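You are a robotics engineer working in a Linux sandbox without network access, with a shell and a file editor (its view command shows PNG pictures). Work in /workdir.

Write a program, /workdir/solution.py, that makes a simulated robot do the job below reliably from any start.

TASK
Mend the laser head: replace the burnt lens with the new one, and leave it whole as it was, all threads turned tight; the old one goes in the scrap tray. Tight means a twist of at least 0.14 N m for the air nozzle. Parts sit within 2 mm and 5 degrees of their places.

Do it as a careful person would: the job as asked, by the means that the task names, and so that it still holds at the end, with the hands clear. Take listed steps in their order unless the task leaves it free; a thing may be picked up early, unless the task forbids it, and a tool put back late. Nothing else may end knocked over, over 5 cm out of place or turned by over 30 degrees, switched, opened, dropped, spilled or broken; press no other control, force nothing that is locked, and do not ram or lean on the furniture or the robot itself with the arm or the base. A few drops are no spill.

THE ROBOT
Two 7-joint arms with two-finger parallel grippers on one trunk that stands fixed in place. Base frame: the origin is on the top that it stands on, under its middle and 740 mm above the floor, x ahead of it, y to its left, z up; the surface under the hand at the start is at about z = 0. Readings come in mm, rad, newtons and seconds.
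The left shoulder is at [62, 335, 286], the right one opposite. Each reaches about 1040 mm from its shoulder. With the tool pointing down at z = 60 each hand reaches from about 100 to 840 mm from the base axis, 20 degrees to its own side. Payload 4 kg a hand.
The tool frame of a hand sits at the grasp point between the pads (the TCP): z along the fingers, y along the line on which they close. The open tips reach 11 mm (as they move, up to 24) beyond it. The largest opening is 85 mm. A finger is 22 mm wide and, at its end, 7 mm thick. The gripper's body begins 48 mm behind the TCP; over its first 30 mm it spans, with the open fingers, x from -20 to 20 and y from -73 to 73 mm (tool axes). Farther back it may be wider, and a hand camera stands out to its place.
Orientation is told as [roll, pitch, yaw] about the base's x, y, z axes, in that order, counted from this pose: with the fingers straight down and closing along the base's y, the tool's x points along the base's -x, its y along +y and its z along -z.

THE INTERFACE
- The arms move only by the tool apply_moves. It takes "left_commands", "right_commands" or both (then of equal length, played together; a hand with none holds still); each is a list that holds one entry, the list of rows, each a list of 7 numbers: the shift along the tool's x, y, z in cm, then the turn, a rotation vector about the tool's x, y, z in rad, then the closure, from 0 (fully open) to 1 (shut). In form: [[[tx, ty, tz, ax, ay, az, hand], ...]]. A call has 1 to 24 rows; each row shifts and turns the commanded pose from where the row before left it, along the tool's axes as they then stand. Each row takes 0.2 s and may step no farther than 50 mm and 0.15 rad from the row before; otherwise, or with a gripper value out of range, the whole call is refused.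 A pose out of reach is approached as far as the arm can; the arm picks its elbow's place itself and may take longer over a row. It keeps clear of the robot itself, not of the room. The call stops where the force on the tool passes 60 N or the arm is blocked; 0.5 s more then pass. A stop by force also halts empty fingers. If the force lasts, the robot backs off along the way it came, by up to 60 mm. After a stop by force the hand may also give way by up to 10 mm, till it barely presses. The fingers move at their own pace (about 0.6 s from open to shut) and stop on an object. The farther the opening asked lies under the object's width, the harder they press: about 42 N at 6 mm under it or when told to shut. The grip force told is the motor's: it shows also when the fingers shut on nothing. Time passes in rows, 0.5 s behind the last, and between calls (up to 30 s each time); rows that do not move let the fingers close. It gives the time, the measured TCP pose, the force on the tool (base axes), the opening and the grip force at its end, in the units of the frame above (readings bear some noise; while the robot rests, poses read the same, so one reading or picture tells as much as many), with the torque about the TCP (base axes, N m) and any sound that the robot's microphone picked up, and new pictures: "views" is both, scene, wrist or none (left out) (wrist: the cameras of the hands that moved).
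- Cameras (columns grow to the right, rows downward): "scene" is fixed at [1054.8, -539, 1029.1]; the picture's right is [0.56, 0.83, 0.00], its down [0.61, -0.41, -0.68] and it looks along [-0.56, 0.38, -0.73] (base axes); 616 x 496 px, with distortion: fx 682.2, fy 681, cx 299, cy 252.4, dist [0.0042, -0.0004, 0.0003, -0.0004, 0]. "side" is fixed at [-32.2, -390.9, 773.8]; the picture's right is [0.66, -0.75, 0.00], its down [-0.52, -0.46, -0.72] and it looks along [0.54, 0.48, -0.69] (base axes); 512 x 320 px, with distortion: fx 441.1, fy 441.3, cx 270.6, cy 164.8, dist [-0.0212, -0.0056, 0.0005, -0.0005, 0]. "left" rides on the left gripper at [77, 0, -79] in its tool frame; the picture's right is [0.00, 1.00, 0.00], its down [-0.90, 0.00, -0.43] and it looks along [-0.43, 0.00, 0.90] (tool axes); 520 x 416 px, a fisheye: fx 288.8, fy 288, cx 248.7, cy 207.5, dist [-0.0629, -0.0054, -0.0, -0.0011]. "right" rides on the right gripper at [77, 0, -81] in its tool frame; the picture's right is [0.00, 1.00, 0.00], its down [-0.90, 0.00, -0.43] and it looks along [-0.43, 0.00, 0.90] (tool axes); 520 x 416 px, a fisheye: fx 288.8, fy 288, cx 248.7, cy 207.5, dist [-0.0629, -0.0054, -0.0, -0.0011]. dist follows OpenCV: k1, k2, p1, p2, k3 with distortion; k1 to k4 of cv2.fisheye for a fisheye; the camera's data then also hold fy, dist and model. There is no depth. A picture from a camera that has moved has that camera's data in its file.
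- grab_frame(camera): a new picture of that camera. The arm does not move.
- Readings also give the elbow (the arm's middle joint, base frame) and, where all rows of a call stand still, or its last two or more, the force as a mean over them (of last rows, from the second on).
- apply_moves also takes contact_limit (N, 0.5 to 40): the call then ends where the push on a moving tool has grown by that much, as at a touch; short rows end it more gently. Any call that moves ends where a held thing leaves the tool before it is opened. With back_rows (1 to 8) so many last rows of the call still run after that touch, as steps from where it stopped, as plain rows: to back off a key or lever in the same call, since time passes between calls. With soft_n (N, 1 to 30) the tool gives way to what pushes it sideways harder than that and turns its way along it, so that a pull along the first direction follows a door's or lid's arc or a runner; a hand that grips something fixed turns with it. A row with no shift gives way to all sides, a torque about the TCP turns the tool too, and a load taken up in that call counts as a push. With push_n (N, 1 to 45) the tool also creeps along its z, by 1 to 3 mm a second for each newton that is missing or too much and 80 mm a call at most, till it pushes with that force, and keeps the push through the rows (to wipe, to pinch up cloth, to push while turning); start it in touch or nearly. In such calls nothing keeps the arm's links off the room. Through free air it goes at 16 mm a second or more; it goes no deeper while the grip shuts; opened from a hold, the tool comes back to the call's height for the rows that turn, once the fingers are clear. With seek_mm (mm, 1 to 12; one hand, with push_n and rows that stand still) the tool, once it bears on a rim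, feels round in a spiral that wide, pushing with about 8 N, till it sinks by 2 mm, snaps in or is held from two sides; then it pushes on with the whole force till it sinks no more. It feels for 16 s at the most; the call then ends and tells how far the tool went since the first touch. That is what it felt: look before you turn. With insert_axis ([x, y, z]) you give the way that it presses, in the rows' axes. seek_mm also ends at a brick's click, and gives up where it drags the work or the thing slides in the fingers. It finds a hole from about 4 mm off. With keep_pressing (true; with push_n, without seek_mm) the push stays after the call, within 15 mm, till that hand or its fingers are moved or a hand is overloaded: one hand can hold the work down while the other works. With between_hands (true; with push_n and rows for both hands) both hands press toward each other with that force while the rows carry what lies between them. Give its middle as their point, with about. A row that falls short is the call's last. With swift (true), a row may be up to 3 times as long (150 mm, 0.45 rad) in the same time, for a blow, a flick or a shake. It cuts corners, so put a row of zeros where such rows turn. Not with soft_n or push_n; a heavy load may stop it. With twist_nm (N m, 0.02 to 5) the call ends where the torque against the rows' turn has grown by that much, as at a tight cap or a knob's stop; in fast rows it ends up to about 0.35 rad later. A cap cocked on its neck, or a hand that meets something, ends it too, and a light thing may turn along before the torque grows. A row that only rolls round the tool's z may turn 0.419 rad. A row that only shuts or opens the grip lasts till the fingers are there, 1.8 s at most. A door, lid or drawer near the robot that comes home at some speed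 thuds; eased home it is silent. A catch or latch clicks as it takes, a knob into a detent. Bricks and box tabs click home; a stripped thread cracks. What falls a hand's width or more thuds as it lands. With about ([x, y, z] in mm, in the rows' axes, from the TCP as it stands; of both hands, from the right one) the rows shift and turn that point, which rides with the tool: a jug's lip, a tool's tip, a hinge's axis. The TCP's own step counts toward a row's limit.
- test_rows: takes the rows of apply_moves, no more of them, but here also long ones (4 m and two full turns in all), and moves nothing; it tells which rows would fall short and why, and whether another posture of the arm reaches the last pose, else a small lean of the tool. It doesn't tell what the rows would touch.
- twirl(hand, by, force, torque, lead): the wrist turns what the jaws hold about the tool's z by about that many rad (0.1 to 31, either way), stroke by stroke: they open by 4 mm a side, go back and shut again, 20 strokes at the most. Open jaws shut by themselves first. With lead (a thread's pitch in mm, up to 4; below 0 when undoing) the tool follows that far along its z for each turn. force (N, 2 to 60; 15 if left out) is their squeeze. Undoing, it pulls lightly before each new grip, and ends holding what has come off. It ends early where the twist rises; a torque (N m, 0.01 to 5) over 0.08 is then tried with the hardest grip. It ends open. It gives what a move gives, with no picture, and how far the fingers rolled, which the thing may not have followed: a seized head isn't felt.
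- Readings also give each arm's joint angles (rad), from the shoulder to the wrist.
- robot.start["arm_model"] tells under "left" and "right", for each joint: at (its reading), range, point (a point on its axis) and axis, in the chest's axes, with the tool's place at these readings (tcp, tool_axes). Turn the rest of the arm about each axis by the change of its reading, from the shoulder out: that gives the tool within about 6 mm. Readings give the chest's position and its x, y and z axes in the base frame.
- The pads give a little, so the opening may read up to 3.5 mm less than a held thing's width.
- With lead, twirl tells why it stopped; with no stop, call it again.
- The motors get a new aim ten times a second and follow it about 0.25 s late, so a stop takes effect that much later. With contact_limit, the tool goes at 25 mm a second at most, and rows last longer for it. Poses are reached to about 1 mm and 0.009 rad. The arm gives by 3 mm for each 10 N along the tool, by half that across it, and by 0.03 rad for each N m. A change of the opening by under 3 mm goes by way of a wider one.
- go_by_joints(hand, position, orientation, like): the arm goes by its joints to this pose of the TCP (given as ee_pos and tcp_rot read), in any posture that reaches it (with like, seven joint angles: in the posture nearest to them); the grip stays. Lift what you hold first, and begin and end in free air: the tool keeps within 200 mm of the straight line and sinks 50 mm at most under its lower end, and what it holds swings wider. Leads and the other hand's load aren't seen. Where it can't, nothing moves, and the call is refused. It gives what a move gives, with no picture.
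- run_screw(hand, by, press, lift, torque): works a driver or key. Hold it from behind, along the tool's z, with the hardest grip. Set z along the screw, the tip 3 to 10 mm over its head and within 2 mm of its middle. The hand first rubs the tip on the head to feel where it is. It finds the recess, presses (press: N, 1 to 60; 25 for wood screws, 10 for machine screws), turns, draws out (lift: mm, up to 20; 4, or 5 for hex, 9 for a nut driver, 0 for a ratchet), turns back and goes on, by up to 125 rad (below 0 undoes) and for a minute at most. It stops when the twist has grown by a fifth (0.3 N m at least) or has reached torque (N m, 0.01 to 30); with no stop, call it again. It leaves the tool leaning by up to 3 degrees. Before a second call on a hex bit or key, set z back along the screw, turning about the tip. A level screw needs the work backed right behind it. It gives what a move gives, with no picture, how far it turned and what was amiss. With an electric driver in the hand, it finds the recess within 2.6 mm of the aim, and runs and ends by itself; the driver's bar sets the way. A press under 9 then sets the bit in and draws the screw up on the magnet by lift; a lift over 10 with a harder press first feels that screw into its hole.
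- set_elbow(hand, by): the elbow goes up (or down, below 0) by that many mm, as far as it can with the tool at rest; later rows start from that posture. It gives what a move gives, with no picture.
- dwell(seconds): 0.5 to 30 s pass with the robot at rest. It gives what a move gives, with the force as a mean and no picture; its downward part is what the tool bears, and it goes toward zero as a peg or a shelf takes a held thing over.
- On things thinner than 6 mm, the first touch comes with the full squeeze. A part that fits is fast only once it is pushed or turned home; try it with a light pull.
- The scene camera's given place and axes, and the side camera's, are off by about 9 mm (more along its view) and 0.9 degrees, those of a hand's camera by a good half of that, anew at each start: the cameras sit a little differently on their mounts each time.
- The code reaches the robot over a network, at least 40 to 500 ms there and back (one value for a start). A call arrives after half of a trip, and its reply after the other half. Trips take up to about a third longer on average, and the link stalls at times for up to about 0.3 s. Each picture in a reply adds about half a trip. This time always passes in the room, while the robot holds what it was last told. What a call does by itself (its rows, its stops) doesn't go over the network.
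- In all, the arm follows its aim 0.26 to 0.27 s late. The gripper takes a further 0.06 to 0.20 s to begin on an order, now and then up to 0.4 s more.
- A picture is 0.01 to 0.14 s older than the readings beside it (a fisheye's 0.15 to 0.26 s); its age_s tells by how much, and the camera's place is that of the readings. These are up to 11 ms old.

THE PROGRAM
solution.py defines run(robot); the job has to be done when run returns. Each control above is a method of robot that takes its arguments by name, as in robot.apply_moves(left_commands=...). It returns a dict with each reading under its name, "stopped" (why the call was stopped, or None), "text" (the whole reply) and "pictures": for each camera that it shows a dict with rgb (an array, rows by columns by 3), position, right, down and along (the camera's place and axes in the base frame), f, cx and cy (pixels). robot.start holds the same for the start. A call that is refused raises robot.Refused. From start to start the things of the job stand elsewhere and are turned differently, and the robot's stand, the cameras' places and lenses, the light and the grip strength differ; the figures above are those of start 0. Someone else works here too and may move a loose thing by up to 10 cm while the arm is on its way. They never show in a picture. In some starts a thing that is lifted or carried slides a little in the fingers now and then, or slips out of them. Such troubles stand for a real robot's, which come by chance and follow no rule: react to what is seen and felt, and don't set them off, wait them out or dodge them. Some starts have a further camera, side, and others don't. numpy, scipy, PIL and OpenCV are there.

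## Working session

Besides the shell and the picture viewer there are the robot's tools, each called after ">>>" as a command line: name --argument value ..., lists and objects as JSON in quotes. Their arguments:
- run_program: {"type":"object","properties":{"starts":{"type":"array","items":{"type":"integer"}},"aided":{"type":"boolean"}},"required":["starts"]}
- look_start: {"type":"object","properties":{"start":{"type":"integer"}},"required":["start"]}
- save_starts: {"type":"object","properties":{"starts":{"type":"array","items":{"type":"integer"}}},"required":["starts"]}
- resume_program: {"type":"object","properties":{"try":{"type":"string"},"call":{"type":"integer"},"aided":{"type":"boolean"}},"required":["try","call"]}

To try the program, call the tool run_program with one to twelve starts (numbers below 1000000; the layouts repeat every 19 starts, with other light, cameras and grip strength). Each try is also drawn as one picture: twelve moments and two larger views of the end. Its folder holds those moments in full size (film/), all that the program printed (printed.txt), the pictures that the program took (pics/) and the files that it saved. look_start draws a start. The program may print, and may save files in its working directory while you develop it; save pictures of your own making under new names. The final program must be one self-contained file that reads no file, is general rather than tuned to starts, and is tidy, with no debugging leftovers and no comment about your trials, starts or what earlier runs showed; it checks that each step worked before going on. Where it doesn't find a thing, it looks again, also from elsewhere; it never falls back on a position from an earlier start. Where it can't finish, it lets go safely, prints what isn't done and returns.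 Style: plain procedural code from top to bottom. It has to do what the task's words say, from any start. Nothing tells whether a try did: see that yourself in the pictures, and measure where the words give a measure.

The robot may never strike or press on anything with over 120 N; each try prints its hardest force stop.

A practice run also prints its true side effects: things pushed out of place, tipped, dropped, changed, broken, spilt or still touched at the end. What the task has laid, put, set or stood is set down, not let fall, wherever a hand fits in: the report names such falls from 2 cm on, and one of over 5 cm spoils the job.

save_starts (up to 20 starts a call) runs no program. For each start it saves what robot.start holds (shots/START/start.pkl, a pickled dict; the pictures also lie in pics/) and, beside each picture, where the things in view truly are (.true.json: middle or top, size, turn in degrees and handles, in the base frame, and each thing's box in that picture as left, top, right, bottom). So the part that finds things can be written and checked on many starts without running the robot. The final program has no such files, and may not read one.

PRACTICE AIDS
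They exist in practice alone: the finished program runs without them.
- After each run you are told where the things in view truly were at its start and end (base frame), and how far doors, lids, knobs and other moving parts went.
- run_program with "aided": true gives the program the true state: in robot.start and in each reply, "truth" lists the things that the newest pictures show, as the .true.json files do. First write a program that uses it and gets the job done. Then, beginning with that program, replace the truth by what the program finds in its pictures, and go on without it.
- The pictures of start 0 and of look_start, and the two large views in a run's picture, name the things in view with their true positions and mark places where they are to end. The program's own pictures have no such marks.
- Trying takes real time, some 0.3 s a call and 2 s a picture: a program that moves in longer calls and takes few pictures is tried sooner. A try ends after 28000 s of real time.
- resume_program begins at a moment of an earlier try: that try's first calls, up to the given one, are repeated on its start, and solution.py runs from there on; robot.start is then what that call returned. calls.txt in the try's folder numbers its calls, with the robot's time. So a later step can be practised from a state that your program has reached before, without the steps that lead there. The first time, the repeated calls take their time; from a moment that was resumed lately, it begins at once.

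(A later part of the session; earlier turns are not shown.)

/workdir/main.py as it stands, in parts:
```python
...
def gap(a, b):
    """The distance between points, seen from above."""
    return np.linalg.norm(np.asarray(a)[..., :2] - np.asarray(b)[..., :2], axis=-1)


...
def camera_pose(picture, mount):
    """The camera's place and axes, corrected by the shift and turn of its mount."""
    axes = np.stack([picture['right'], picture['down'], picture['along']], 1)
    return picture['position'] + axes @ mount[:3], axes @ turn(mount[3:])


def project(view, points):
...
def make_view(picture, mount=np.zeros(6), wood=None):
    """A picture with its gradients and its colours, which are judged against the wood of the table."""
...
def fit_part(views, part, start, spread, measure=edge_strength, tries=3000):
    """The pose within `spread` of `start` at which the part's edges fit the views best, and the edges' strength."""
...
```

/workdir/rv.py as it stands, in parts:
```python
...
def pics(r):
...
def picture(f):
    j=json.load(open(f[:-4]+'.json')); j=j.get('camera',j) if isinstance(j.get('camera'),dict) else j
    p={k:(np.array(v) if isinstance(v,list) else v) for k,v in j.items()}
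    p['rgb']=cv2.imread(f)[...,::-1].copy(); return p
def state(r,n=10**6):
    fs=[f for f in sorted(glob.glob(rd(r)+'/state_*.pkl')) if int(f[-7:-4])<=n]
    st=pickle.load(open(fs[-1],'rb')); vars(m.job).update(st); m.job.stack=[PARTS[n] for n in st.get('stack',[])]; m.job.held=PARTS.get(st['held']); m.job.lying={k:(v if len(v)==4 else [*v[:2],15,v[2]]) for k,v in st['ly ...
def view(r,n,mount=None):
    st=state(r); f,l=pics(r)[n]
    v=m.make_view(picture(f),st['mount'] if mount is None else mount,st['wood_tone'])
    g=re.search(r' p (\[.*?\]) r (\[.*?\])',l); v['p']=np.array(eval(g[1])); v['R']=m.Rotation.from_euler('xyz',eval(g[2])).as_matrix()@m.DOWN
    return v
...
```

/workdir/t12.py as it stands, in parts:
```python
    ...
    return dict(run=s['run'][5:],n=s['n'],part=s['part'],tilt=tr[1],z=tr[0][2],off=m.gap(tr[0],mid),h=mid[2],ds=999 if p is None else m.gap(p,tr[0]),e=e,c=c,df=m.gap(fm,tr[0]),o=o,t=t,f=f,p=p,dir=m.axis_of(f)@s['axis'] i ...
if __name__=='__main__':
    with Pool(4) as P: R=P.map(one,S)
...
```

```bash
cd /workdir && awk '$1>=236 && $1<=330' runs/031_start24/log.txt | grep -v "pose \[.*170. \|ON HEAD\|==" | cut -c1-125;  grep " pic " runs/031_start24/trace.txt | awk '$1>100' | grep "air ring" | sed "s/.*'air ring'/air/" | cut -c1-50; echo;  grep " pic " runs/031_start22/trace.txt | awk '$1>100' | grep "spacer\|leaflet" | cut -c1-150; grep "==" runs/031_start23/log.txt | cut -c1-60
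```

```text
 238   see air ring [265.5  159.41  17.     0.     0.  ] edge 7.363 match 0.248
 238   fallen [336.71 -56.27  15.     1.44  -0.63] 3.429
 238   tray [ 189.05 -140.37] [111.28  89.61] 83.991 9412.000
 239   pose [336.28 -58.27  32.85] yaw -1.920 tilt [ 0.33 -0.12] cost 132.401 rank 0
 245   grip air ring 29.700 42.800 hold [-3.84  0.   17.33] -1.224 [-0.1, -0.2, 0.3]
 247   pose [277.86  27.69  32.6 ] yaw 2.793 tilt [-0.12 -0.33] cost 28.726 rank 0
 250   set down -0.302 1.300
 255   pose [171.57 152.61 209.  ] yaw 2.793 tilt [ 0. -0.] cost 0.000 rank 0
 259   pose [237.43 129.25 117.5 ] yaw 2.793 tilt [ 0. -0.] cost 0.001 rank 0
 263   two views [236.88 128.26  97.86   0.     0.  ] 6.862 match 0.999 rim 0.568
 267   see air ring [288.16  32.71  17.     0.     0.  ] edge 4.219 match 0.553
 267   fallen [282.65  35.95  15.    -0.63  -1.44] 3.318
 267   tray [ 186.28 -135.82] [115.29  85.47] 83.660 8540.000
 268   pose [283.23  35.43  33.62] yaw 2.793 tilt [-0.07 -0.19] cost 128.267 rank 0
 275   grip air ring 29.500 43.100 hold [-4.47 -0.   17.97] -1.370 [0.3, 0.1, 0.9]
 277   pose [289.34  31.59  33.5 ] yaw 1.396 tilt [-0.2   0.03] cost 21.500 rank 0
 280   set down 0.036 0.600
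 285   pose [237.35 198.67 209.  ] yaw 1.571 tilt [ 0. -0.] cost 0.087 rank 0
 289   pose [236.96 128.3  117.5 ] yaw 1.745 tilt [ 0. -0.] cost 0.087 rank 0
 293   two views [237.   128.38  98.09   0.     0.  ] 6.834 match 0.989 rim 0.580
 297   see air ring [290.73  28.35  17.     0.     0.  ] edge 4.399 match 0.570
 297   fallen [290.42  33.47  15.    -1.54   0.33] 3.294
 298   pose [290.14  32.78  33.62] yaw 1.396 tilt [-0.2   0.03] cost 119.660 rank 0
 304   grip air ring 29.500 43.300 hold [-4.46 -0.   19.4 ] -1.372 [0.7, 1.0, -0.4]
 306   pose [293.12  17.9   34.9 ] yaw -0.873 tilt [0.15 0.13] cost 44.016 rank 0
 310   set down -0.182 0.300
 315   pose [282.34  75.05 209.  ] yaw -0.873 tilt [ 0. -0.] cost 0.002 rank 0
 319   pose [237.01 127.9  117.5 ] yaw -0.873 tilt [ 0. -0.] cost 0.001 rank 0
 323   two views [237.4  128.04  96.99   0.     0.  ] 6.723 match 1.000 rim 0.585
 327   see air ring [291.68  23.19  17.     0.     0.  ] edge 4.169 match 0.574
 327   fallen [293.03  19.14  15.     1.24   0.97] 3.400
 327   tray [ 186.99 -136.31] [115.51  84.59] 83.660 9404.000
 328   pose [298.59  12.77  28.9 ] yaw -0.873 tilt [0.57 0.48] cost 102.249 rank 0
air: ([339.0, -48.0, 15.0], 90)}
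air: ([290.0, 31.0, 15.0], 90)}
air: ([289.0, 25.0, 15.0], 90)}
air: ([287.0, 25.0, 15.0], 90)}
air: ([289.0, 24.0, 15.0], 90)}
air: ([287.0, 25.0, 15.0], 90)}
air: ([291.0, 25.0, 15.0], 90)}
air: ([286.0, 25.0, 15.0], 90)}
air: ([305.0, 20.0, 9.0], 0)}
air: ([237.0, 129.0, 129.0], 1)}
air: ([237.0, 129.0, 103.0], 0)}

131 pic {'spacer ring': ([337.0, 116.0, 9.0], 180), 'burnt lens': ([287.0, 179.0, 79.0], 0)}
242 pic {'spacer ring': ([367.0, -193.0, 15.0], 90)}
281 pic {'spacer ring': ([368.0, -185.0, 15.0], 90)}
306 pic {'leaflet': ([530.0, 113.0, 133.0], 0)}
315 pic {'spacer ring': ([366.0, -184.0, 15.0], 90)}
336 pic {'spacer ring': ([338.0, 21.0, 9.0], 0)}
359 pic {'spacer ring': ([286.0, 177.0, 119.0], 0)}
368 pic {'spacer ring': ([288.0, 178.0, 91.0], 0)}
398 pic {'spacer ring': ([287.0, 179.0, 91.0], 0), 'air ring': ([287.0, 179.0, 103.0], 0)}
   0 == find the laser head t 0.000 real 0
 105 == take the air nozzle off t 151.000 real 155
 151 == take the air ring off t 240.800 real 254
 171 == take the spacer off t 268.600 real 285
 193 == take the burnt lens off t 298.600 real 316
 205 == put the burnt lens in the scrap tray t 312.000 real 
 219 == fit the new lens t 330.200 real 354
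 265 == fit the spacer t 389.500 real 435
 290 == fit the air ring t 418.900 real 467
 317 == fit the air nozzle t 450.100 real 503
 343 == turn the air nozzle tight t 485.400 real 541
```

```bash
cd /workdir && awk '$1<=151 || ($1>=219 && $1<=265)' runs/031_start23/log.txt | grep -v "grip air" | cut -c1-135
```

```text
   0 == find the laser head t 0.000 real 0
   1 left [357.7, 241.9, 450.8] [62.0, 335.9, 706.6] None
   8 head [336. -20.   0.] [320. -12. 139.]
  29   residuals [  0.01   0.09  -1.14   0.08   1.93   1.42   0.02  -0.6    0.25   0.07 -40.9  -11.86   0.02  -0.01]
  29 calibrated [321.48 -13.12 139.  ] [-2.33 -2.06  2.89] [-17.07  15.69  -6.93] 2.398
  33 left [366.4, 384.5, 449.2] [55.6, 334.5, 705.9] stopped (left hand): the arm was blocked (forearm on something outside); the comma
  40 head [444. 148.   0.] [444. 140. 139.]
  61   residuals [-35.68   0.09  66.38   0.06  38.44  -0.    -0.31 -65.08  -1.1   21.91  -0.05  -0.08  14.19  -0.05]
  61 calibrated [444.96 150.41 139.  ] [ -4.64 -37.4  -50.95] [-208.77   -8.68  113.56] 65.081
  65 left [368.6, 384.5, 450.4] [61.3, 334.0, 708.0] None
  72 head [332. -12.   0.] [320. -12. 139.]
  93   residuals [-0.03 -0.18  0.21  0.01 -0.06  0.07 -0.11 -0.28 -0.13  0.11  0.09 -0.02  0.08  0.24]
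  93 calibrated [321.11 -13.5  139.  ] [-0.88 -0.19  3.79] [-6.54  4.68 13.09] 0.255
 102   roll 3.026 3.022 None -0.030 [320.9 -13.3 109.6] [0.7, 0.3, 0.2] j7 -0.016 [26.3, 10.4, 532.4]
 105   residuals [-0.04 -0.58 -0.05  0.21 -0.14 -0.08 -0.24 -0.08  0.02  0.53  0.22  0.03  0.26  0.07 -0.26 -0.11  0.94  0.  ]
 105 calibrated [321.19 -13.44 139.  ] [-0.69 -0.85  4.42] [-10.22   3.28  11.81] 0.585
 105   tray [585.19 -66.58] [ 83.25 121.83] 83.367 9016.000
 105   survey [486.19  43.78  17.     0.     0.  ] 8.966 0.793
 105 == take the air nozzle off t 151.000 real 155
 107   roll 1.683 1.692 None 0.000 [322.1 -13.3 109.4] [-0.1, -0.4, -0.2] j7 -1.538 [20.5, 69.4, 425.3]
 110   roll -0.600 -0.603 None 0.010 [321.7 -13.7 105.2] [2.8, -1.5, 0.1] j7 -0.960 [14.1, 57.4, 446.3]
 111   roll -2.800 -2.804 None -0.020 [321.5 -12.3 105.6] [1.3, 2.1, -2.4] j7 0.539 [226.3, -198.5, 650.5]
 113   roll 2.234 2.232 None 0.010 [320.9 -13.2 105.7] [0.2, 0.0, -0.3] j7 -0.534 [29.5, 13.4, 526.5]
 116   roll -3.400 -3.407 None 0.030 [321.7 -13.  106.2] [0.3, 1.6, 3.3] j7 1.075 [361.2, -281.0, 575.1]
 118   roll 2.773 2.773 None 0.030 [320.8 -13.6 105.7] [0.0, -0.6, -0.5] j7 -0.220 [89.1, -73.5, 619.9]
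 121   roll -3.400 -3.402 None 0.050 [321.4 -13.1 106.8] [0.1, 0.9, 2.9] j7 1.611 [387.3, -288.5, 554.0]
 123   roll 3.316 3.320 None 0.000 [321.  -13.6 105.9] [-0.4, -0.2, 0.6] j7 0.093 [41.6, -14.6, 561.5]
 126   roll -3.400 -3.402 None -0.040 [321.9 -12.8 106.7] [-2.7, 2.7, 0.2] j7 1.684 [388.3, -289.0, 546.6]
 128   roll 3.391 3.393 None -0.010 [320.9 -13.8 106.7] [-0.7, -0.6, -0.5] j7 0.099 [43.7, -12.2, 561.7]
 132   roll -3.400 -3.401 None 0.040 [321.7 -13.  108. ] [-0.5, 2.2, 0.8] j7 1.700 [388.0, -291.6, 548.6]
 134   roll 3.400 3.409 None -0.010 [321.6 -14.1 107.8] [-0.4, 0.6, 0.3] j7 0.110 [42.8, -15.1, 562.2]
 139   roll -2.230 -2.229 None 0.030 [322.  -13.1 107.8] [-0.6, 0.2, -0.2] j7 1.936 [113.0, -103.1, 634.8]
 140   pull [-0.3 -0.1  9.6] [0.1, -0.3, -1.6] None
 144   hold air nozzle [  0.   0. -34.] shift [ 0.25 -0.49 -0.  ] lean -0.011 edge 12.519
 145   pose [ 332.39 -128.31   40.  ] yaw -2.443 tilt [ 0. -0.] cost 1.279 rank 0
 149   set down -0.423 0.700
 151 == take the air ring off t 240.800 real 254
 219   see burnt lens [595.59 -66.47  17.     0.     0.  ] edge 5.572 match 0.989
 219   tray [591.56 -67.12] [ 83.78 109.26] 84.289 8820.000
 219   inside 40.849
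 219 == fit the new lens t 330.200 real 354
 220   pose [474.03 -25.16 170.  ] yaw -1.745 tilt [ 0. -0.] cost 0.002 rank 0
 223   see new lens [486.32  44.65  17.     0.     0.  ] edge 6.978 match 0.989
 223   tray [589.31 -64.21] [ 86.97 112.04] 84.289 8452.000
 224   pose [486.32  44.65  33.5 ] yaw -2.443 tilt [ 0. -0.] cost 0.350 rank 0
 228   two views [486.28  44.83  18.36   0.     0.  ] 4.386 match 0.000 rim 0.513
 229   pose [432.7   -0.34 170.  ] yaw -2.443 tilt [ 0. -0.] cost 0.003 rank 0
 232   see new lens None edge 0.000 match 0.000
 232   fallen [440.52 -15.85  15.    -0.07  -1.57] 2.325
 233   pose [432.7   -0.34 300.  ] yaw -2.443 tilt [ 0. -0.] cost 0.001 rank 0
 236   see new lens [571.77  74.62  17.     0.     0.  ] edge 10.444 match 0.823
 237   pose [518.15  29.63 170.  ] yaw -2.443 tilt [ 0. -0.] cost 0.001 rank 0
 240   see new lens [571.97  75.3   17.     0.     0.  ] edge 7.123 match 0.975
 240   tray [591.54 -62.87] [ 90.41 108.25] 84.094 8744.000
 241   pose [571.97  75.3   33.5 ] yaw 2.269 tilt [ 0. -0.] cost 0.786 rank 0
 245   two views [572.16  75.27  14.83   0.     0.  ] 7.027 match 0.999 rim 0.524
 249   grip new lens 30.000 25.200 hold [-0.19  0.   15.  ] 0.000 [0.0, -0.3, -0.2]
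 251   pose [321.31 -13.59 108.5 ] yaw 2.269 tilt [-0. -0.] cost 0.003 rank 0
 254   hold new lens [-0.19  0.   15.  ] shift [-0.48 -0.17  0.  ] lean -0.087 edge 8.586
 259   above [ 0.47 -0.32  8.3 ]
 261   down [ 0.16 -0.11 -0.  ] [-0.5, -0.5, 0.4]
 265   is_at new lens [ 0.52 -0.84  0.01] edge 8.462 colour 1.000
 265 == fit the spacer t 389.500 real 435
```

```bash
cd /workdir && cat > t19.py <<'E'
from rv import *
from multiprocessing import Pool
m.dbg=lambda *a:None
cv2.setNumThreads(1)
def one(r):
    P=pics(r); ks=list(P); st=state(r); out=[]
    L=open(r+'/log.txt').read()
    heads=[(int(g[1]),np.array(g[2].split(),float)) for g in re.finditer(r'(\d+) head \[.*?\] \[(.*?)\]',L)]
    for n,h in heads:
        i=ks.index(n)-1; row=[]; pos=[]
        for k in ks[i:i+9]:
            pic=picture(P[k][0]); v=m.make_view(pic,np.zeros(6),st['wood_tone'])
            p,s=m.fit_part([v],m.NOZZLE,[*h,0,0],[24,24,0,0,0]); pos.append(p[:2])
            true=m.project(dict(v,pose=m.camera_pose(v,st['mount'])),st['head'])
            row.append('%4.1f/%-4.1f'%(s,min(99,np.linalg.norm(m.project(v,p[:3])-true))))
        out.append('%-11s %s gap %.1f'%(r[5:],' '.join(row),m.gap(pos[0],pos[1])))
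    return out
if __name__=='__main__':
    with Pool(2) as P:
        for o in P.map(one,sorted(glob.glob('runs/029_*')+glob.glob('runs/031_start2?')+glob.glob('runs/031_start19')+glob.glob('runs/028_start[01346]'))): print('\n'.join(o))
E
time OMP_NUM_THREADS=1 python t19.py
```

```text
028_start0  12.0/0.3  10.4/0.8  11.1/0.4  11.6/0.4  11.6/0.0  11.6/0.5  14.2/0.3  10.3/0.1  13.9/0.2  gap 13.1
028_start1   9.9/0.9  10.8/0.5  12.1/0.1  12.3/0.5  12.8/0.2  13.6/0.2  10.2/0.3  11.8/0.2  10.1/0.1  gap 5.8
028_start3   9.6/0.9  11.1/0.5  12.1/0.4  13.8/0.1  11.6/0.4  13.7/0.7  10.4/0.2  11.1/1.5   9.8/0.4  gap 9.8
028_start4  11.3/0.4  10.5/0.1  12.6/0.1  10.1/0.3  10.7/0.3  10.4/0.6  13.1/0.1  11.6/0.4  13.9/0.3  gap 15.0
028_start6  10.6/0.5  10.9/0.4  11.2/0.3  11.5/0.1  12.1/0.2  14.3/0.0  10.2/0.3  11.6/0.2  10.6/0.4  gap 9.2
029_start10  9.3/0.2  10.0/0.2  11.2/0.2  12.6/0.1  10.7/0.4  13.5/0.4   9.1/0.1  10.6/0.4   9.1/0.2  gap 5.4
029_start11 12.2/0.4  11.1/0.2  12.5/0.2  11.0/0.2  13.3/0.2  11.7/0.3  12.6/0.1  13.9/0.1  13.0/0.3  gap 24.3
029_start12 12.2/0.5  10.8/0.5  11.2/0.2   9.9/0.6  10.9/0.4  10.9/0.4  12.6/0.7  11.1/0.1  12.1/0.2  gap 15.6
029_start14 10.9/0.2  11.0/0.3  12.4/0.2  14.1/0.5  10.4/0.7  13.5/0.3  11.1/0.2  11.3/0.3  10.9/0.2  gap 8.2
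029_start15 12.5/0.3  10.8/0.2  11.2/0.4  11.2/0.5  11.8/0.3  11.3/0.6  14.1/0.3  12.4/0.4  13.6/0.2  gap 6.3
029_start16 12.1/0.1  10.8/0.1  11.2/0.6  10.7/0.3  12.2/0.0  10.8/0.5  11.2/0.3  12.5/0.3  11.6/0.3  gap 6.6
029_start17 10.2/0.5  10.8/0.3  11.5/0.4  13.8/0.3   8.4/47.9 14.2/0.3  10.6/0.2  10.1/1.1  10.3/0.1  gap 9.4
029_start17 10.5/0.5  11.1/0.4  11.0/0.5  13.6/0.1   8.6/52.5 14.0/0.2  10.2/0.5  11.3/0.6  10.7/0.1  gap 9.7
029_start17 10.4/0.4  11.2/0.1  11.4/0.3  12.7/0.3   9.4/0.2  13.9/0.2  10.3/0.1  11.2/1.0  10.6/0.3  gap 9.9
029_start2  10.0/0.3  10.8/0.4  11.7/0.4  14.2/0.3  11.8/0.1  13.3/0.8  10.3/0.3  11.3/0.9  10.4/0.1  gap 4.4
029_start5  10.2/0.1  11.1/0.2  11.5/0.0  12.5/0.2  11.7/0.3  14.2/0.3  10.4/0.6  11.8/0.6  11.0/0.2  gap 9.9
029_start7  10.4/0.6  11.7/0.9  12.6/0.2  13.2/0.2  12.1/0.5  14.0/0.1  10.6/0.2  11.6/0.1  10.3/0.6  gap 2.4
029_start8   9.8/0.9   9.9/0.4  10.7/0.2  11.1/0.2  11.1/0.4  13.5/0.3  10.3/0.3  11.7/0.2   9.4/0.2  gap 11.9
029_start9  10.2/0.3  10.4/0.1  11.1/0.3  11.1/0.5  11.3/0.5  13.6/0.2   9.7/0.3  10.4/0.7   9.7/0.3  gap 12.5
031_start19 11.5/0.5  10.2/0.3  10.6/0.1  10.3/0.4  11.0/0.3  10.3/0.2  12.4/0.5  11.8/0.1  12.5/0.5  gap 11.2
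031_start20 11.0/0.1  11.3/0.0  11.5/0.5  11.7/0.3  11.1/0.2  13.7/0.3  10.4/0.3  10.8/0.2  10.2/0.5  gap 8.9
031_start21 10.2/0.2  11.0/0.5  11.8/0.2  13.4/0.4  12.3/0.0  14.3/0.3  10.9/0.2  11.7/0.7  10.8/0.2  gap 10.2
031_start22  9.7/0.4  10.2/0.3  10.2/0.1  12.3/0.5  10.3/0.3  12.5/0.1   8.8/0.4   9.7/0.3   9.4/0.6  gap 22.6
031_start23 11.8/0.5  10.7/0.5  12.3/0.4  11.1/0.6  12.0/0.8  12.8/0.9  14.3/0.4   9.5/46.2 14.7/0.4  gap 4.5
031_start23  8.9/99.0  7.8/99.0  7.2/99.0  6.4/99.0  7.7/99.0  5.3/99.0  8.3/99.0  7.8/99.0  8.9/99.0 gap 25.2
031_start23 12.5/0.7  11.1/0.6  11.2/0.5  11.2/0.4  10.5/0.1  11.3/0.0  14.1/0.6  10.1/0.3  14.6/0.4  gap 4.4
031_start24  9.1/0.2   9.9/0.1  10.6/0.3  10.0/0.1  10.2/0.2  12.4/0.5   9.3/0.4  10.7/0.5   9.8/0.3  gap 19.2
031_start25 10.2/0.3  11.0/0.1  11.4/0.2  10.9/0.3  11.7/0.4  14.5/0.4  10.5/0.6  11.6/0.5  10.8/0.3  gap 10.9
031_start26 10.5/0.7  11.4/0.5  11.6/0.2  12.3/0.3  10.4/0.1  12.4/0.5  10.6/0.4   9.8/0.3  10.7/0.6  gap 12.0
real	0m39.906s
user	0m57.874s
sys	0m3.670s
```

```bash
cd /workdir && cp main.py main_v3.py && wc -l main.py && sed -n 1,420p main.py
```

```text
1305 main.py
"""Replace the burnt lens of the laser head.

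The right arm does the work and is guided by its hand camera; the left arm stands aside.
Lengths are in mm, angles in rad, and places in the base frame unless a name says otherwise.
"""
from types import SimpleNamespace

import cv2
import numpy as np
from scipy import ndimage, optimize
from scipy.spatial.transform import Rotation

# The laser head, from the table up.
BODY_TOP = 75.0
NOZZLE_TOP = 139.0
THREAD_LENGTH = 3.0
THREAD_ANGLE = 6 * np.pi
STROKE = 3.4
TIGHT_TWIST = 0.22
TRAY_FLOOR = 4.0
TRAY_RIM = 22.0
MOST_STEPS = 45
MOST_FAILURES = 3

# A part is placed by the middle of its top. `pinch` is how far under its top it is gripped and `pad` how far beyond
# the TCP. `profile` gives depths under the top and the radii there. `edges` are circles (radius, depth, upward slope
# of the surface's normal), `bore` is the radius of a dark hole in the top, and `edge` the least strength with which
# they show. `marks` are rings seen from above (colour, inner radius, outer radius, whether the colour is there).
RING = dict(height=17.0, width=30.0, opening=48.0, pinch=4.5, pad=19.0, profile=([0, 12, 12.1, 17], [15, 15, 10, 10]),
            edges=[(14.5, 0.3, 9.0), (10.9, 0.3, 9.0), (15.0, 11.0, 0.0)], bore=None, edge=4.0,
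            barrel=(2.5, 9.5), outline=3.0)
NOZZLE = SimpleNamespace(name='air nozzle', height=74.0, width=42.0, opening=70.0, pinch=34.0, pad=0.0,
                         profile=([0, 26, 74], [4, 21, 21]), edges=[(4.0, 0.0, 9.0), (21.0, 26.0, 0.65)], bore=1.25,
                         edge=7.5, barrel=(30.0, 70.0), outline=2.65, seat=NOZZLE_TOP + THREAD_LENGTH, colour='silver',
                         marks=[('wood', 0, 4, False), ('wood', 30, 36, True)])
AIR_RING = SimpleNamespace(name='air ring', seat=111.0, colour='brass', **RING,
                           marks=[('brass', 11, 14, True), ('brass', 24, 28, False)])
SPACER = SimpleNamespace(name='spacer', seat=99.0, colour='blue', **RING,
                         marks=[('blue', 11, 14, True), ('blue', 24, 28, False)])
BURNT_LENS = SimpleNamespace(name='burnt lens', seat=87.0, colour='dark', **RING,
                             marks=[('dark', 11, 14, True), ('dark', 0, 9, True), ('dark', 24, 28, False)])
NEW_LENS = SimpleNamespace(name='new lens', seat=87.0, colour='silver', **RING,
                           marks=[('silver', 11, 14, True), ('amber', 0, 6, True), ('amber', 12, 17, False)])
WORN = [BURNT_LENS, SPACER, AIR_RING, NOZZLE]
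MENDED = [NEW_LENS, SPACER, AIR_RING, NOZZLE]

# The robot.
RIGHT_SHOULDER = np.array([62.0, -335.0, 286.0])
LEFT_SHOULDER = np.array([62.0, 335.0, 286.0])
ROBOT_COLUMNS = [[62.0, 335.0, 80.0, 900.0], [62.0, -335.0, 60.0, 900.0], [0.0, 0.0, 50.0, 900.0]]
TOOL_LENGTH = 310.0
WRIST_REACH = (275.0, 690.0)
DOWN = np.diag([-1.0, 1.0, -1.0])
UP = np.array([0.0, 0.0, 1.0])
LEANS = (-0.5, -0.35, -0.2, 0.0, 0.2, 0.35, 0.5, 0.75, 1.0)

# The map of the table.
MAP_MIDDLE = np.array([400.0, 0.0, 0.0])
MAP_REACH = 640.0
MAP_CELL = 4.0

job = SimpleNamespace()


class Stuck(Exception):
    """A step cannot be finished."""


class Mishap(Exception):
    """A part is not where it should be."""


# ---------------------------------------------------------------- geometry

def wrap(angle):
    return (angle + np.pi) % (2 * np.pi) - np.pi


def turn(vector):
    return Rotation.from_rotvec(vector).as_matrix()


def at_height(point, z):
    return np.array([point[0], point[1], z], float)


def gap(a, b):
    """The distance between points, seen from above."""
    return np.linalg.norm(np.asarray(a)[..., :2] - np.asarray(b)[..., :2], axis=-1)


def tilt_of(axis):
    """The rotation vector that tips the vertical onto an axis."""
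    bearing = np.arctan2(axis[1], axis[0])
    return np.arctan2(np.hypot(*axis[:2]), axis[2]) * np.array([-np.sin(bearing), np.cos(bearing), 0.0])


def axis_of(pose):
    """The axis of a part whose pose is (x, y, z of its top, tilt about x, tilt about y)."""
    return turn([*pose[3:], 0.0])[:, 2]


def tool_axes(yaw, lean=0.0):
    """The tool pointing down at a yaw, then leant about the line on which the fingers close."""
    return turn(yaw * UP) @ DOWN @ turn([0.0, lean, 0.0])


def tilt_and_yaw(axes):
    tilt = tilt_of(-axes[:, 2])
    level = turn(-tilt) @ axes @ DOWN
    return tilt, np.arctan2(level[1, 0], level[0, 0])


def lean_in_hand(axes, axis):
    """The angle from the back of the tool to an axis, about the line on which the fingers close."""
    return np.arctan2(axis @ axes[:, 0], -axis @ axes[:, 2])


def circle(count):
    angles = np.arange(count) * 2 * np.pi / count
    return np.stack([np.cos(angles), np.sin(angles), np.zeros(count)], 1)


def square(middle, reach, step):
    """A level grid of points; its first index runs along x."""
    span = np.arange(-reach, reach + step / 2, step)
    x, y = np.meshgrid(span, span, indexing='ij')
    return middle + np.stack([x, y, np.zeros_like(x)], -1)


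# ---------------------------------------------------------------- pictures

def camera_pose(picture, mount):
    """The camera's place and axes, corrected by the shift and turn of its mount."""
    axes = np.stack([picture['right'], picture['down'], picture['along']], 1)
    return picture['position'] + axes @ mount[:3], axes @ turn(mount[3:])


def project(view, points):
    position, axes = view['pose']
    x, y, z = np.moveaxis((points - position) @ axes, -1, 0)
    radius = np.hypot(x, y) + 1e-9
    angle = np.arctan2(radius, z)
    if view.get('model') == 'fisheye':
        scale = angle * np.polyval([*view['dist'][::-1], 1.0], angle ** 2) / radius
    else:
        scale = 1 / np.maximum(z, 1.0)
    pixels = np.stack([view['cx'] + view['f'] * scale * x, view['cy'] + view.get('fy', view['f']) * scale * y], -1)
    return np.where(angle[..., None] < 1.0, pixels, -1000.0)


def read_pixels(image, pixels):
    """The image's values at a 2-d array of pixels; zero outside it."""
    return cv2.remap(image.astype(np.float32, copy=False), pixels.astype(np.float32), None, cv2.INTER_LINEAR)


def sample(view, image, points):
    return read_pixels(image, project(view, points))


def table_tone(view, tone):
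    """The tone of the wood: the warm one among the common light tones on the table's plane."""
    points = square(MAP_MIDDLE, 360, 10)
    tones = sample(view, tone, points)[sample(view, np.ones(tone.shape[:2]), points) > 0.99]
    if len(tones) < 200:
        tones = tone[::8, ::8].reshape(-1, 3)
    tones = tones[tones[:, 0] > np.percentile(tones[:, 0], 90) - 0.6]
    wood = np.array([0.0, np.percentile(tones[:, 1], 75), np.median(tones[:, 2])])
    for _ in range(4):
        distance = np.abs(tones[:, 1:] - wood[1:]).max(1)
        wood = np.median(tones[distance <= max(0.06, distance.min())], 0)
    return wood


def make_view(picture, mount=np.zeros(6), wood=None):
    """A picture with its gradients and its colours, which are judged against the wood of the table."""
    view = dict(picture, pose=camera_pose(picture, mount))
    rgb = cv2.GaussianBlur(picture['rgb'].astype(np.float32), (0, 0), 0.7)
    view['dx'], view['dy'] = cv2.Sobel(rgb, -1, 1, 0) / 8, cv2.Sobel(rgb, -1, 0, 1) / 8
    tone = np.log(rgb + 12) @ np.array([[1 / 3, 1 / 3, 1 / 3], [1, 0, -1], [-0.5, 1, -0.5]], np.float32).T
    view['wood tone'] = table_tone(view, tone) if wood is None else wood
    light, warm, green = np.moveaxis(tone - view['wood tone'], -1, 0)
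    woody = (np.abs(warm - 0.02) < 0.11) & (np.abs(green) < 0.05) & (light > -0.7)
    colours = dict(wood=cv2.medianBlur(woody.astype(np.uint8), 5),
                   dark=(light < -0.85) & (np.abs(warm) < 0.45),
                   red=(warm > 0.3) & (green < -0.25) & (light < -0.5),
                   orange=(warm > 0.5) & (green < -0.03) & (green > -0.3),
                   brass=(warm > 0.25) & (green > 0.06),
                   amber=(warm > 0.3) & (green > -0.03),
                   blue=warm < -0.65,
                   silver=((warm < -0.08) | (rgb.min(-1) > 240)) & (warm > -0.6) & (light > -0.85))
    view.update({name: mask.astype(np.float32) for name, mask in colours.items()})
    return view


def ring_share(mask, inner, outer, step):
    """The share of a ring around each cell that the mask covers."""
    radius = gap(square(np.zeros(3), step * np.ceil(outer / step), step), np.zeros(3))
    kernel = ((radius >= inner) & (radius <= outer)).astype(np.float32)
    return np.clip(cv2.filter2D(mask, -1, kernel / kernel.sum()), 0, 1)


def best_cell(points, score):
    index = np.unravel_index(np.argmax(score), score.shape)
    return points[index], float(score[index])


def contrast_across(view, points, way=None):
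    """The colour gradient across a direction, or across closed rings of points, there positive if lighter outside."""
    pixels = project(view, points)
    along = np.roll(pixels, 1, 1) - np.roll(pixels, -1, 1) if way is None else project(view, points + way) - pixels
    along /= np.linalg.norm(along, axis=-1, keepdims=True) + 1e-9
    return read_pixels(view['dx'], pixels) * along[..., 1:] - read_pixels(view['dy'], pixels) * along[..., :1]


def edge_strength(view, part, poses):
    """How well the part's circles lie on edges of the picture, for poses (x, y, z, tilt about x, tilt about y)."""
    axes = turn(np.pad(poses[:, 3:], ((0, 0), (0, 1))))
    tops, spokes = poses[:, None, :3], circle(36) @ axes.transpose(0, 2, 1)
    total = 0.0
    for radius, depth, slope in part.edges:
        ring = tops - depth * axes[:, None, :, 2] + radius * spokes
        shown = np.sum((spokes[0] + slope * axes[0, :, 2]) * (view['pose'][0] - ring), -1) > 0
        strength = np.log1p(np.linalg.norm(contrast_across(view, ring), axis=-1))
        total = total + (strength * shown).sum(1) / np.maximum(shown.sum(1), 24)
    if part.bore:
        lighter = contrast_across(view, tops + part.bore * spokes[:, ::2]).mean(-1)
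        total = total + 2 * np.log1p(np.maximum(lighter.mean(1) - lighter.std(1), 0))
    return total


def side_outline(part):
    """Even steps around a part that is seen from its side: depth under the top, offset across, offset to the front."""
    depths, radii = part.profile
    corners = np.array([[*depths, *depths[::-1], 0], [*radii, *np.negative(radii[::-1]), radii[0]]])
    way = np.cumsum([0, *np.hypot(*np.diff(corners))])
    depth, across = (np.interp(np.arange(48) / 48 * way[-1], way, values) for values in corners)
    return np.stack([depth, across, np.sqrt(np.maximum(np.interp(depth, depths, radii) ** 2 - across ** 2, 0))], 1)


def outline_strength(view, part, poses):
    """How well a part on its side fits: edges around it, and within them its colour, in streaks along its axis.

    A fit on the head's foot plate, which is silver too, counts for less."""
    tops, axis = poses[:, None, :3], turn(np.pad(poses[:, 3:], ((0, 0), (0, 1))))[:, None, :, 2]
    side = np.cross(axis, view['pose'][0] - tops)
    side /= np.linalg.norm(side, axis=-1, keepdims=True)
    frame = np.concatenate([-axis, side, np.cross(side, axis)], 1)
    outline = tops + side_outline(part) @ frame
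    edges = np.log1p(np.linalg.norm(contrast_across(view, outline), axis=-1))
    middle = outline.mean(1, keepdims=True)
    colour = sample(view, view[part.colour], outline + np.tile([0.3, 0.7], 24)[:, None] * (middle - outline)).mean(1)
    barrel = tops + np.array([[depth, part.width / 2 * np.sin(angle), part.width / 2 * np.cos(angle)]
                              for depth in np.linspace(*part.barrel, 5) for angle in np.linspace(-1, 1, 9)]) @ frame
    across, along = (np.log1p(np.abs(contrast_across(view, barrel, way).mean(-1))).mean(1) for way in (axis, side))
    fit = (edges.mean(1) - edges.std(1) / 2 + across - along) * np.sqrt(colour)
    return fit * np.where(gap(middle[:, 0], job.head) < 64, 0.8, 1.0)


def fit_part(views, part, start, spread, measure=edge_strength, tries=3000):
    """The pose within `spread` of `start` at which the part's edges fit the views best, and the edges' strength."""
    random = np.random.default_rng(0)
    start, spread = np.asarray(start, float), np.asarray(spread, float)
    poses = start + spread * random.uniform(-1, 1, (tries * np.count_nonzero(spread), 5))
    best = start
    for _ in range(10):
        poses = np.clip(poses, start - spread, start + spread)
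        poses[0] = best
        strength = np.mean([measure(view, part, poses) for view in views], 0)
        elite = poses[np.argsort(-strength)[:20]]
        best = elite[0]
        poses = best + random.normal(size=(300, 20)) @ (elite - elite.mean(0)) * 0.27
    return best, float(strength.max())


def colour_match(view, part, middle, reach):
    """A grid around the part's top and how well its colours match at each point."""
    points = square(middle, reach + 36, 1.5)
    pixels = project(view, points)
    score = (gap(points, middle) <= reach).astype(float)
    for colour, inner, outer, there in part.marks:
        share = ring_share(read_pixels(view[colour], pixels), inner, outer, 1.5)
        score *= share if there else 1 - share
    return points, score


# ---------------------------------------------------------------- the table and what stands on it

def map_points():
    return square(MAP_MIDDLE, MAP_REACH, MAP_CELL)


def map_value(chart, points):
    cells = np.round((points[..., :2] - MAP_MIDDLE[:2] + MAP_REACH) / MAP_CELL).astype(int).clip(0, len(chart) - 1)
    return chart[cells[..., 0], cells[..., 1]]


def add_to_map(view):
    """Note where bare wood is seen. What is left over in large patches, the tray aside, counts as tall."""
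    points = map_points()
    job.bare |= sample(view, view['wood'], points) > 0.9
    low = job.bare if job.tray is None else job.bare | (gap(points, job.tray.mean(0)) < 60)
    patches, count = ndimage.label(ndimage.binary_opening(~low, iterations=3, border_value=1))
    areas = np.bincount(patches.ravel(), minlength=count + 1) * MAP_CELL ** 2
    tall = (patches > 0) & (areas[patches] > 36000)
    job.to_tall = (ndimage.distance_transform_edt(~tall) - ndimage.distance_transform_edt(tall)) * MAP_CELL


def stack_top():
    return job.stack[-1].seat if job.stack else BODY_TOP


def obstacles(without):
    """Upright cylinders (x, y, radius, height) for the robot, the loose parts, the head and the tray's rim."""
    found = ROBOT_COLUMNS + [cylinder for name, cylinder in job.lying.items() if name not in without]
    if job.head is not None and 'head' not in without:
        found += [[*job.head[:2], 42, 62], [*job.head[:2], 22, stack_top()]]
    if job.tray is not None:
        for a, b in zip(job.tray, np.roll(job.tray, 1, 0)):
            found += [[*point[:2], 3, TRAY_RIM] for point in np.linspace(a, b, 12)]
    return np.array(found)


def part_outline(part, top, axis):
    """Points around a part's top and foot."""
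    rim = circle(8) @ turn(tilt_of(axis)).T * part.width / 2
    return np.concatenate([top + rim, top + rim - part.height * axis])


def note_lying(part, top, axis=UP):
    points = part_outline(part, top, axis)
    middle = points.mean(0)
    job.lying[part.name] = [*middle[:2], gap(points, middle).max(), points[:, 2].max()]


def hand_outline(opening):
    """Points on the fingers, the gripper's body, the camera and the wrist, in the tool's frame."""
    half = opening / 2
    sections = [(11, half + 7, 23), (11, half + 12, 5), (14, half + 26, -15), (20, 73, -48), (20, 36, -48)]
    points = [[a * x, b * y, z] for x, y, z in sections for a in (-1, 0, 1) for b in (-1, 1)]
    points += [[x, y, z] for x, z in ((55, -70), (80, -70), (105, -90)) for y in (-48, -16, 16, 48)]
    return np.concatenate([points, *(circle(8) * 50 + [0, 0, z] for z in (-90, -170, -250, -330))])


def load_outline():
    """Points around the held part, in the tool's frame."""
    return np.zeros((0, 3)) if job.held is None else part_outline(job.held, job.hold_top, job.hold_axis)


def clearance(points, without=()):
    """The least room between a set of points and the table, the tall things and the obstacles."""
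    height = points[:, 2]
    room = np.maximum(map_value(job.to_tall, points) + 0.35 * height, height - 280).min()
    cylinders = obstacles(without)
    beside = gap(points[:, None], cylinders) - cylinders[:, 2]
    room = np.maximum(beside, height[:, None] - cylinders[:, 3]).min(initial=room)
    return min(room, 20 * (height.min() - 2))


def free_spot(avoid=()):
    """A place on the bare table near the head, in easy reach and with room for the hand around it."""
    points = map_points()
    reach = gap(points, RIGHT_SHOULDER)
    lacks = [45 - ndimage.distance_transform_edt(job.bare) * MAP_CELL, 110 - job.to_tall,
             115 - gap(points, job.head), 340 - reach, reach - 640]
    lacks += [column[2] + 150 - gap(points, column) for column in ROBOT_COLUMNS]
    lacks += [(100 if thing[3] > 30 else 70) - gap(points, thing) for thing in job.lying.values()]
    lacks += [70 - gap(points, place) for place in avoid]
    if job.tray is not None:
        lacks.append(110 - gap(points, job.tray.mean(0)))
    cost = gap(points, job.head) + 10 * sum(np.maximum(lack, 0) for lack in lacks)
    return best_cell(points, -cost)[0]


# ---------------------------------------------------------------- moving the arm

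def note(reply):
    job.now.update(reply)
    return reply


def tool_pose():
    return np.array(job.now['right_ee_pos'], float), Rotation.from_euler('xyz', job.now['right_tcp_rot']).as_matrix() @ DOWN


def upward_force():
    return job.now['right_wrist_force'][2]


def wrist_offset(position, axes):
    return position - TOOL_LENGTH * axes[:, 2] - RIGHT_SHOULDER


def wrist_roll(position, axes):
    """About where the last joint would stand at a pose, and the yaw that takes it there from the present pose."""
    here, axes_here = tool_pose()
    bearings = [np.arctan2(*wrist_offset(*pose)[1::-1]) for pose in ((here, axes_here), (position, axes))]
    swing = wrap(bearings[1] - bearings[0])
    joint = job.now['right_joint angles'][6]
    roll = wrap(joint + tilt_and_yaw(axes)[1] - tilt_and_yaw(axes_here)[1] - swing)
    return roll, roll - joint + swing


def upright_axes(position, roll):
    """The upright tool at a position with its last joint near `roll`."""
    return tool_axes(roll - wrist_roll(position, tool_axes(0.0))[0])


def leg(start, end, yaw_change, step):
    """Poses on the straight way between two poses, a row apart."""
    (tilt, yaw), tilt_end = tilt_and_yaw(start[1]), tilt_and_yaw(end[1])[0]
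    angle = abs(yaw_change) + np.linalg.norm(tilt_end - tilt)
    count = int(max(np.linalg.norm(end[0] - start[0]) / step, angle / 0.135)) + 1
    return [(start[0] + share * (end[0] - start[0]),
             turn(tilt + share * (tilt_end - tilt)) @ tool_axes(yaw + share * yaw_change))
            for share in np.arange(1, count + 1) / count]


def rows_through(poses):
    rows, (position, axes) = [], tool_pose()
```

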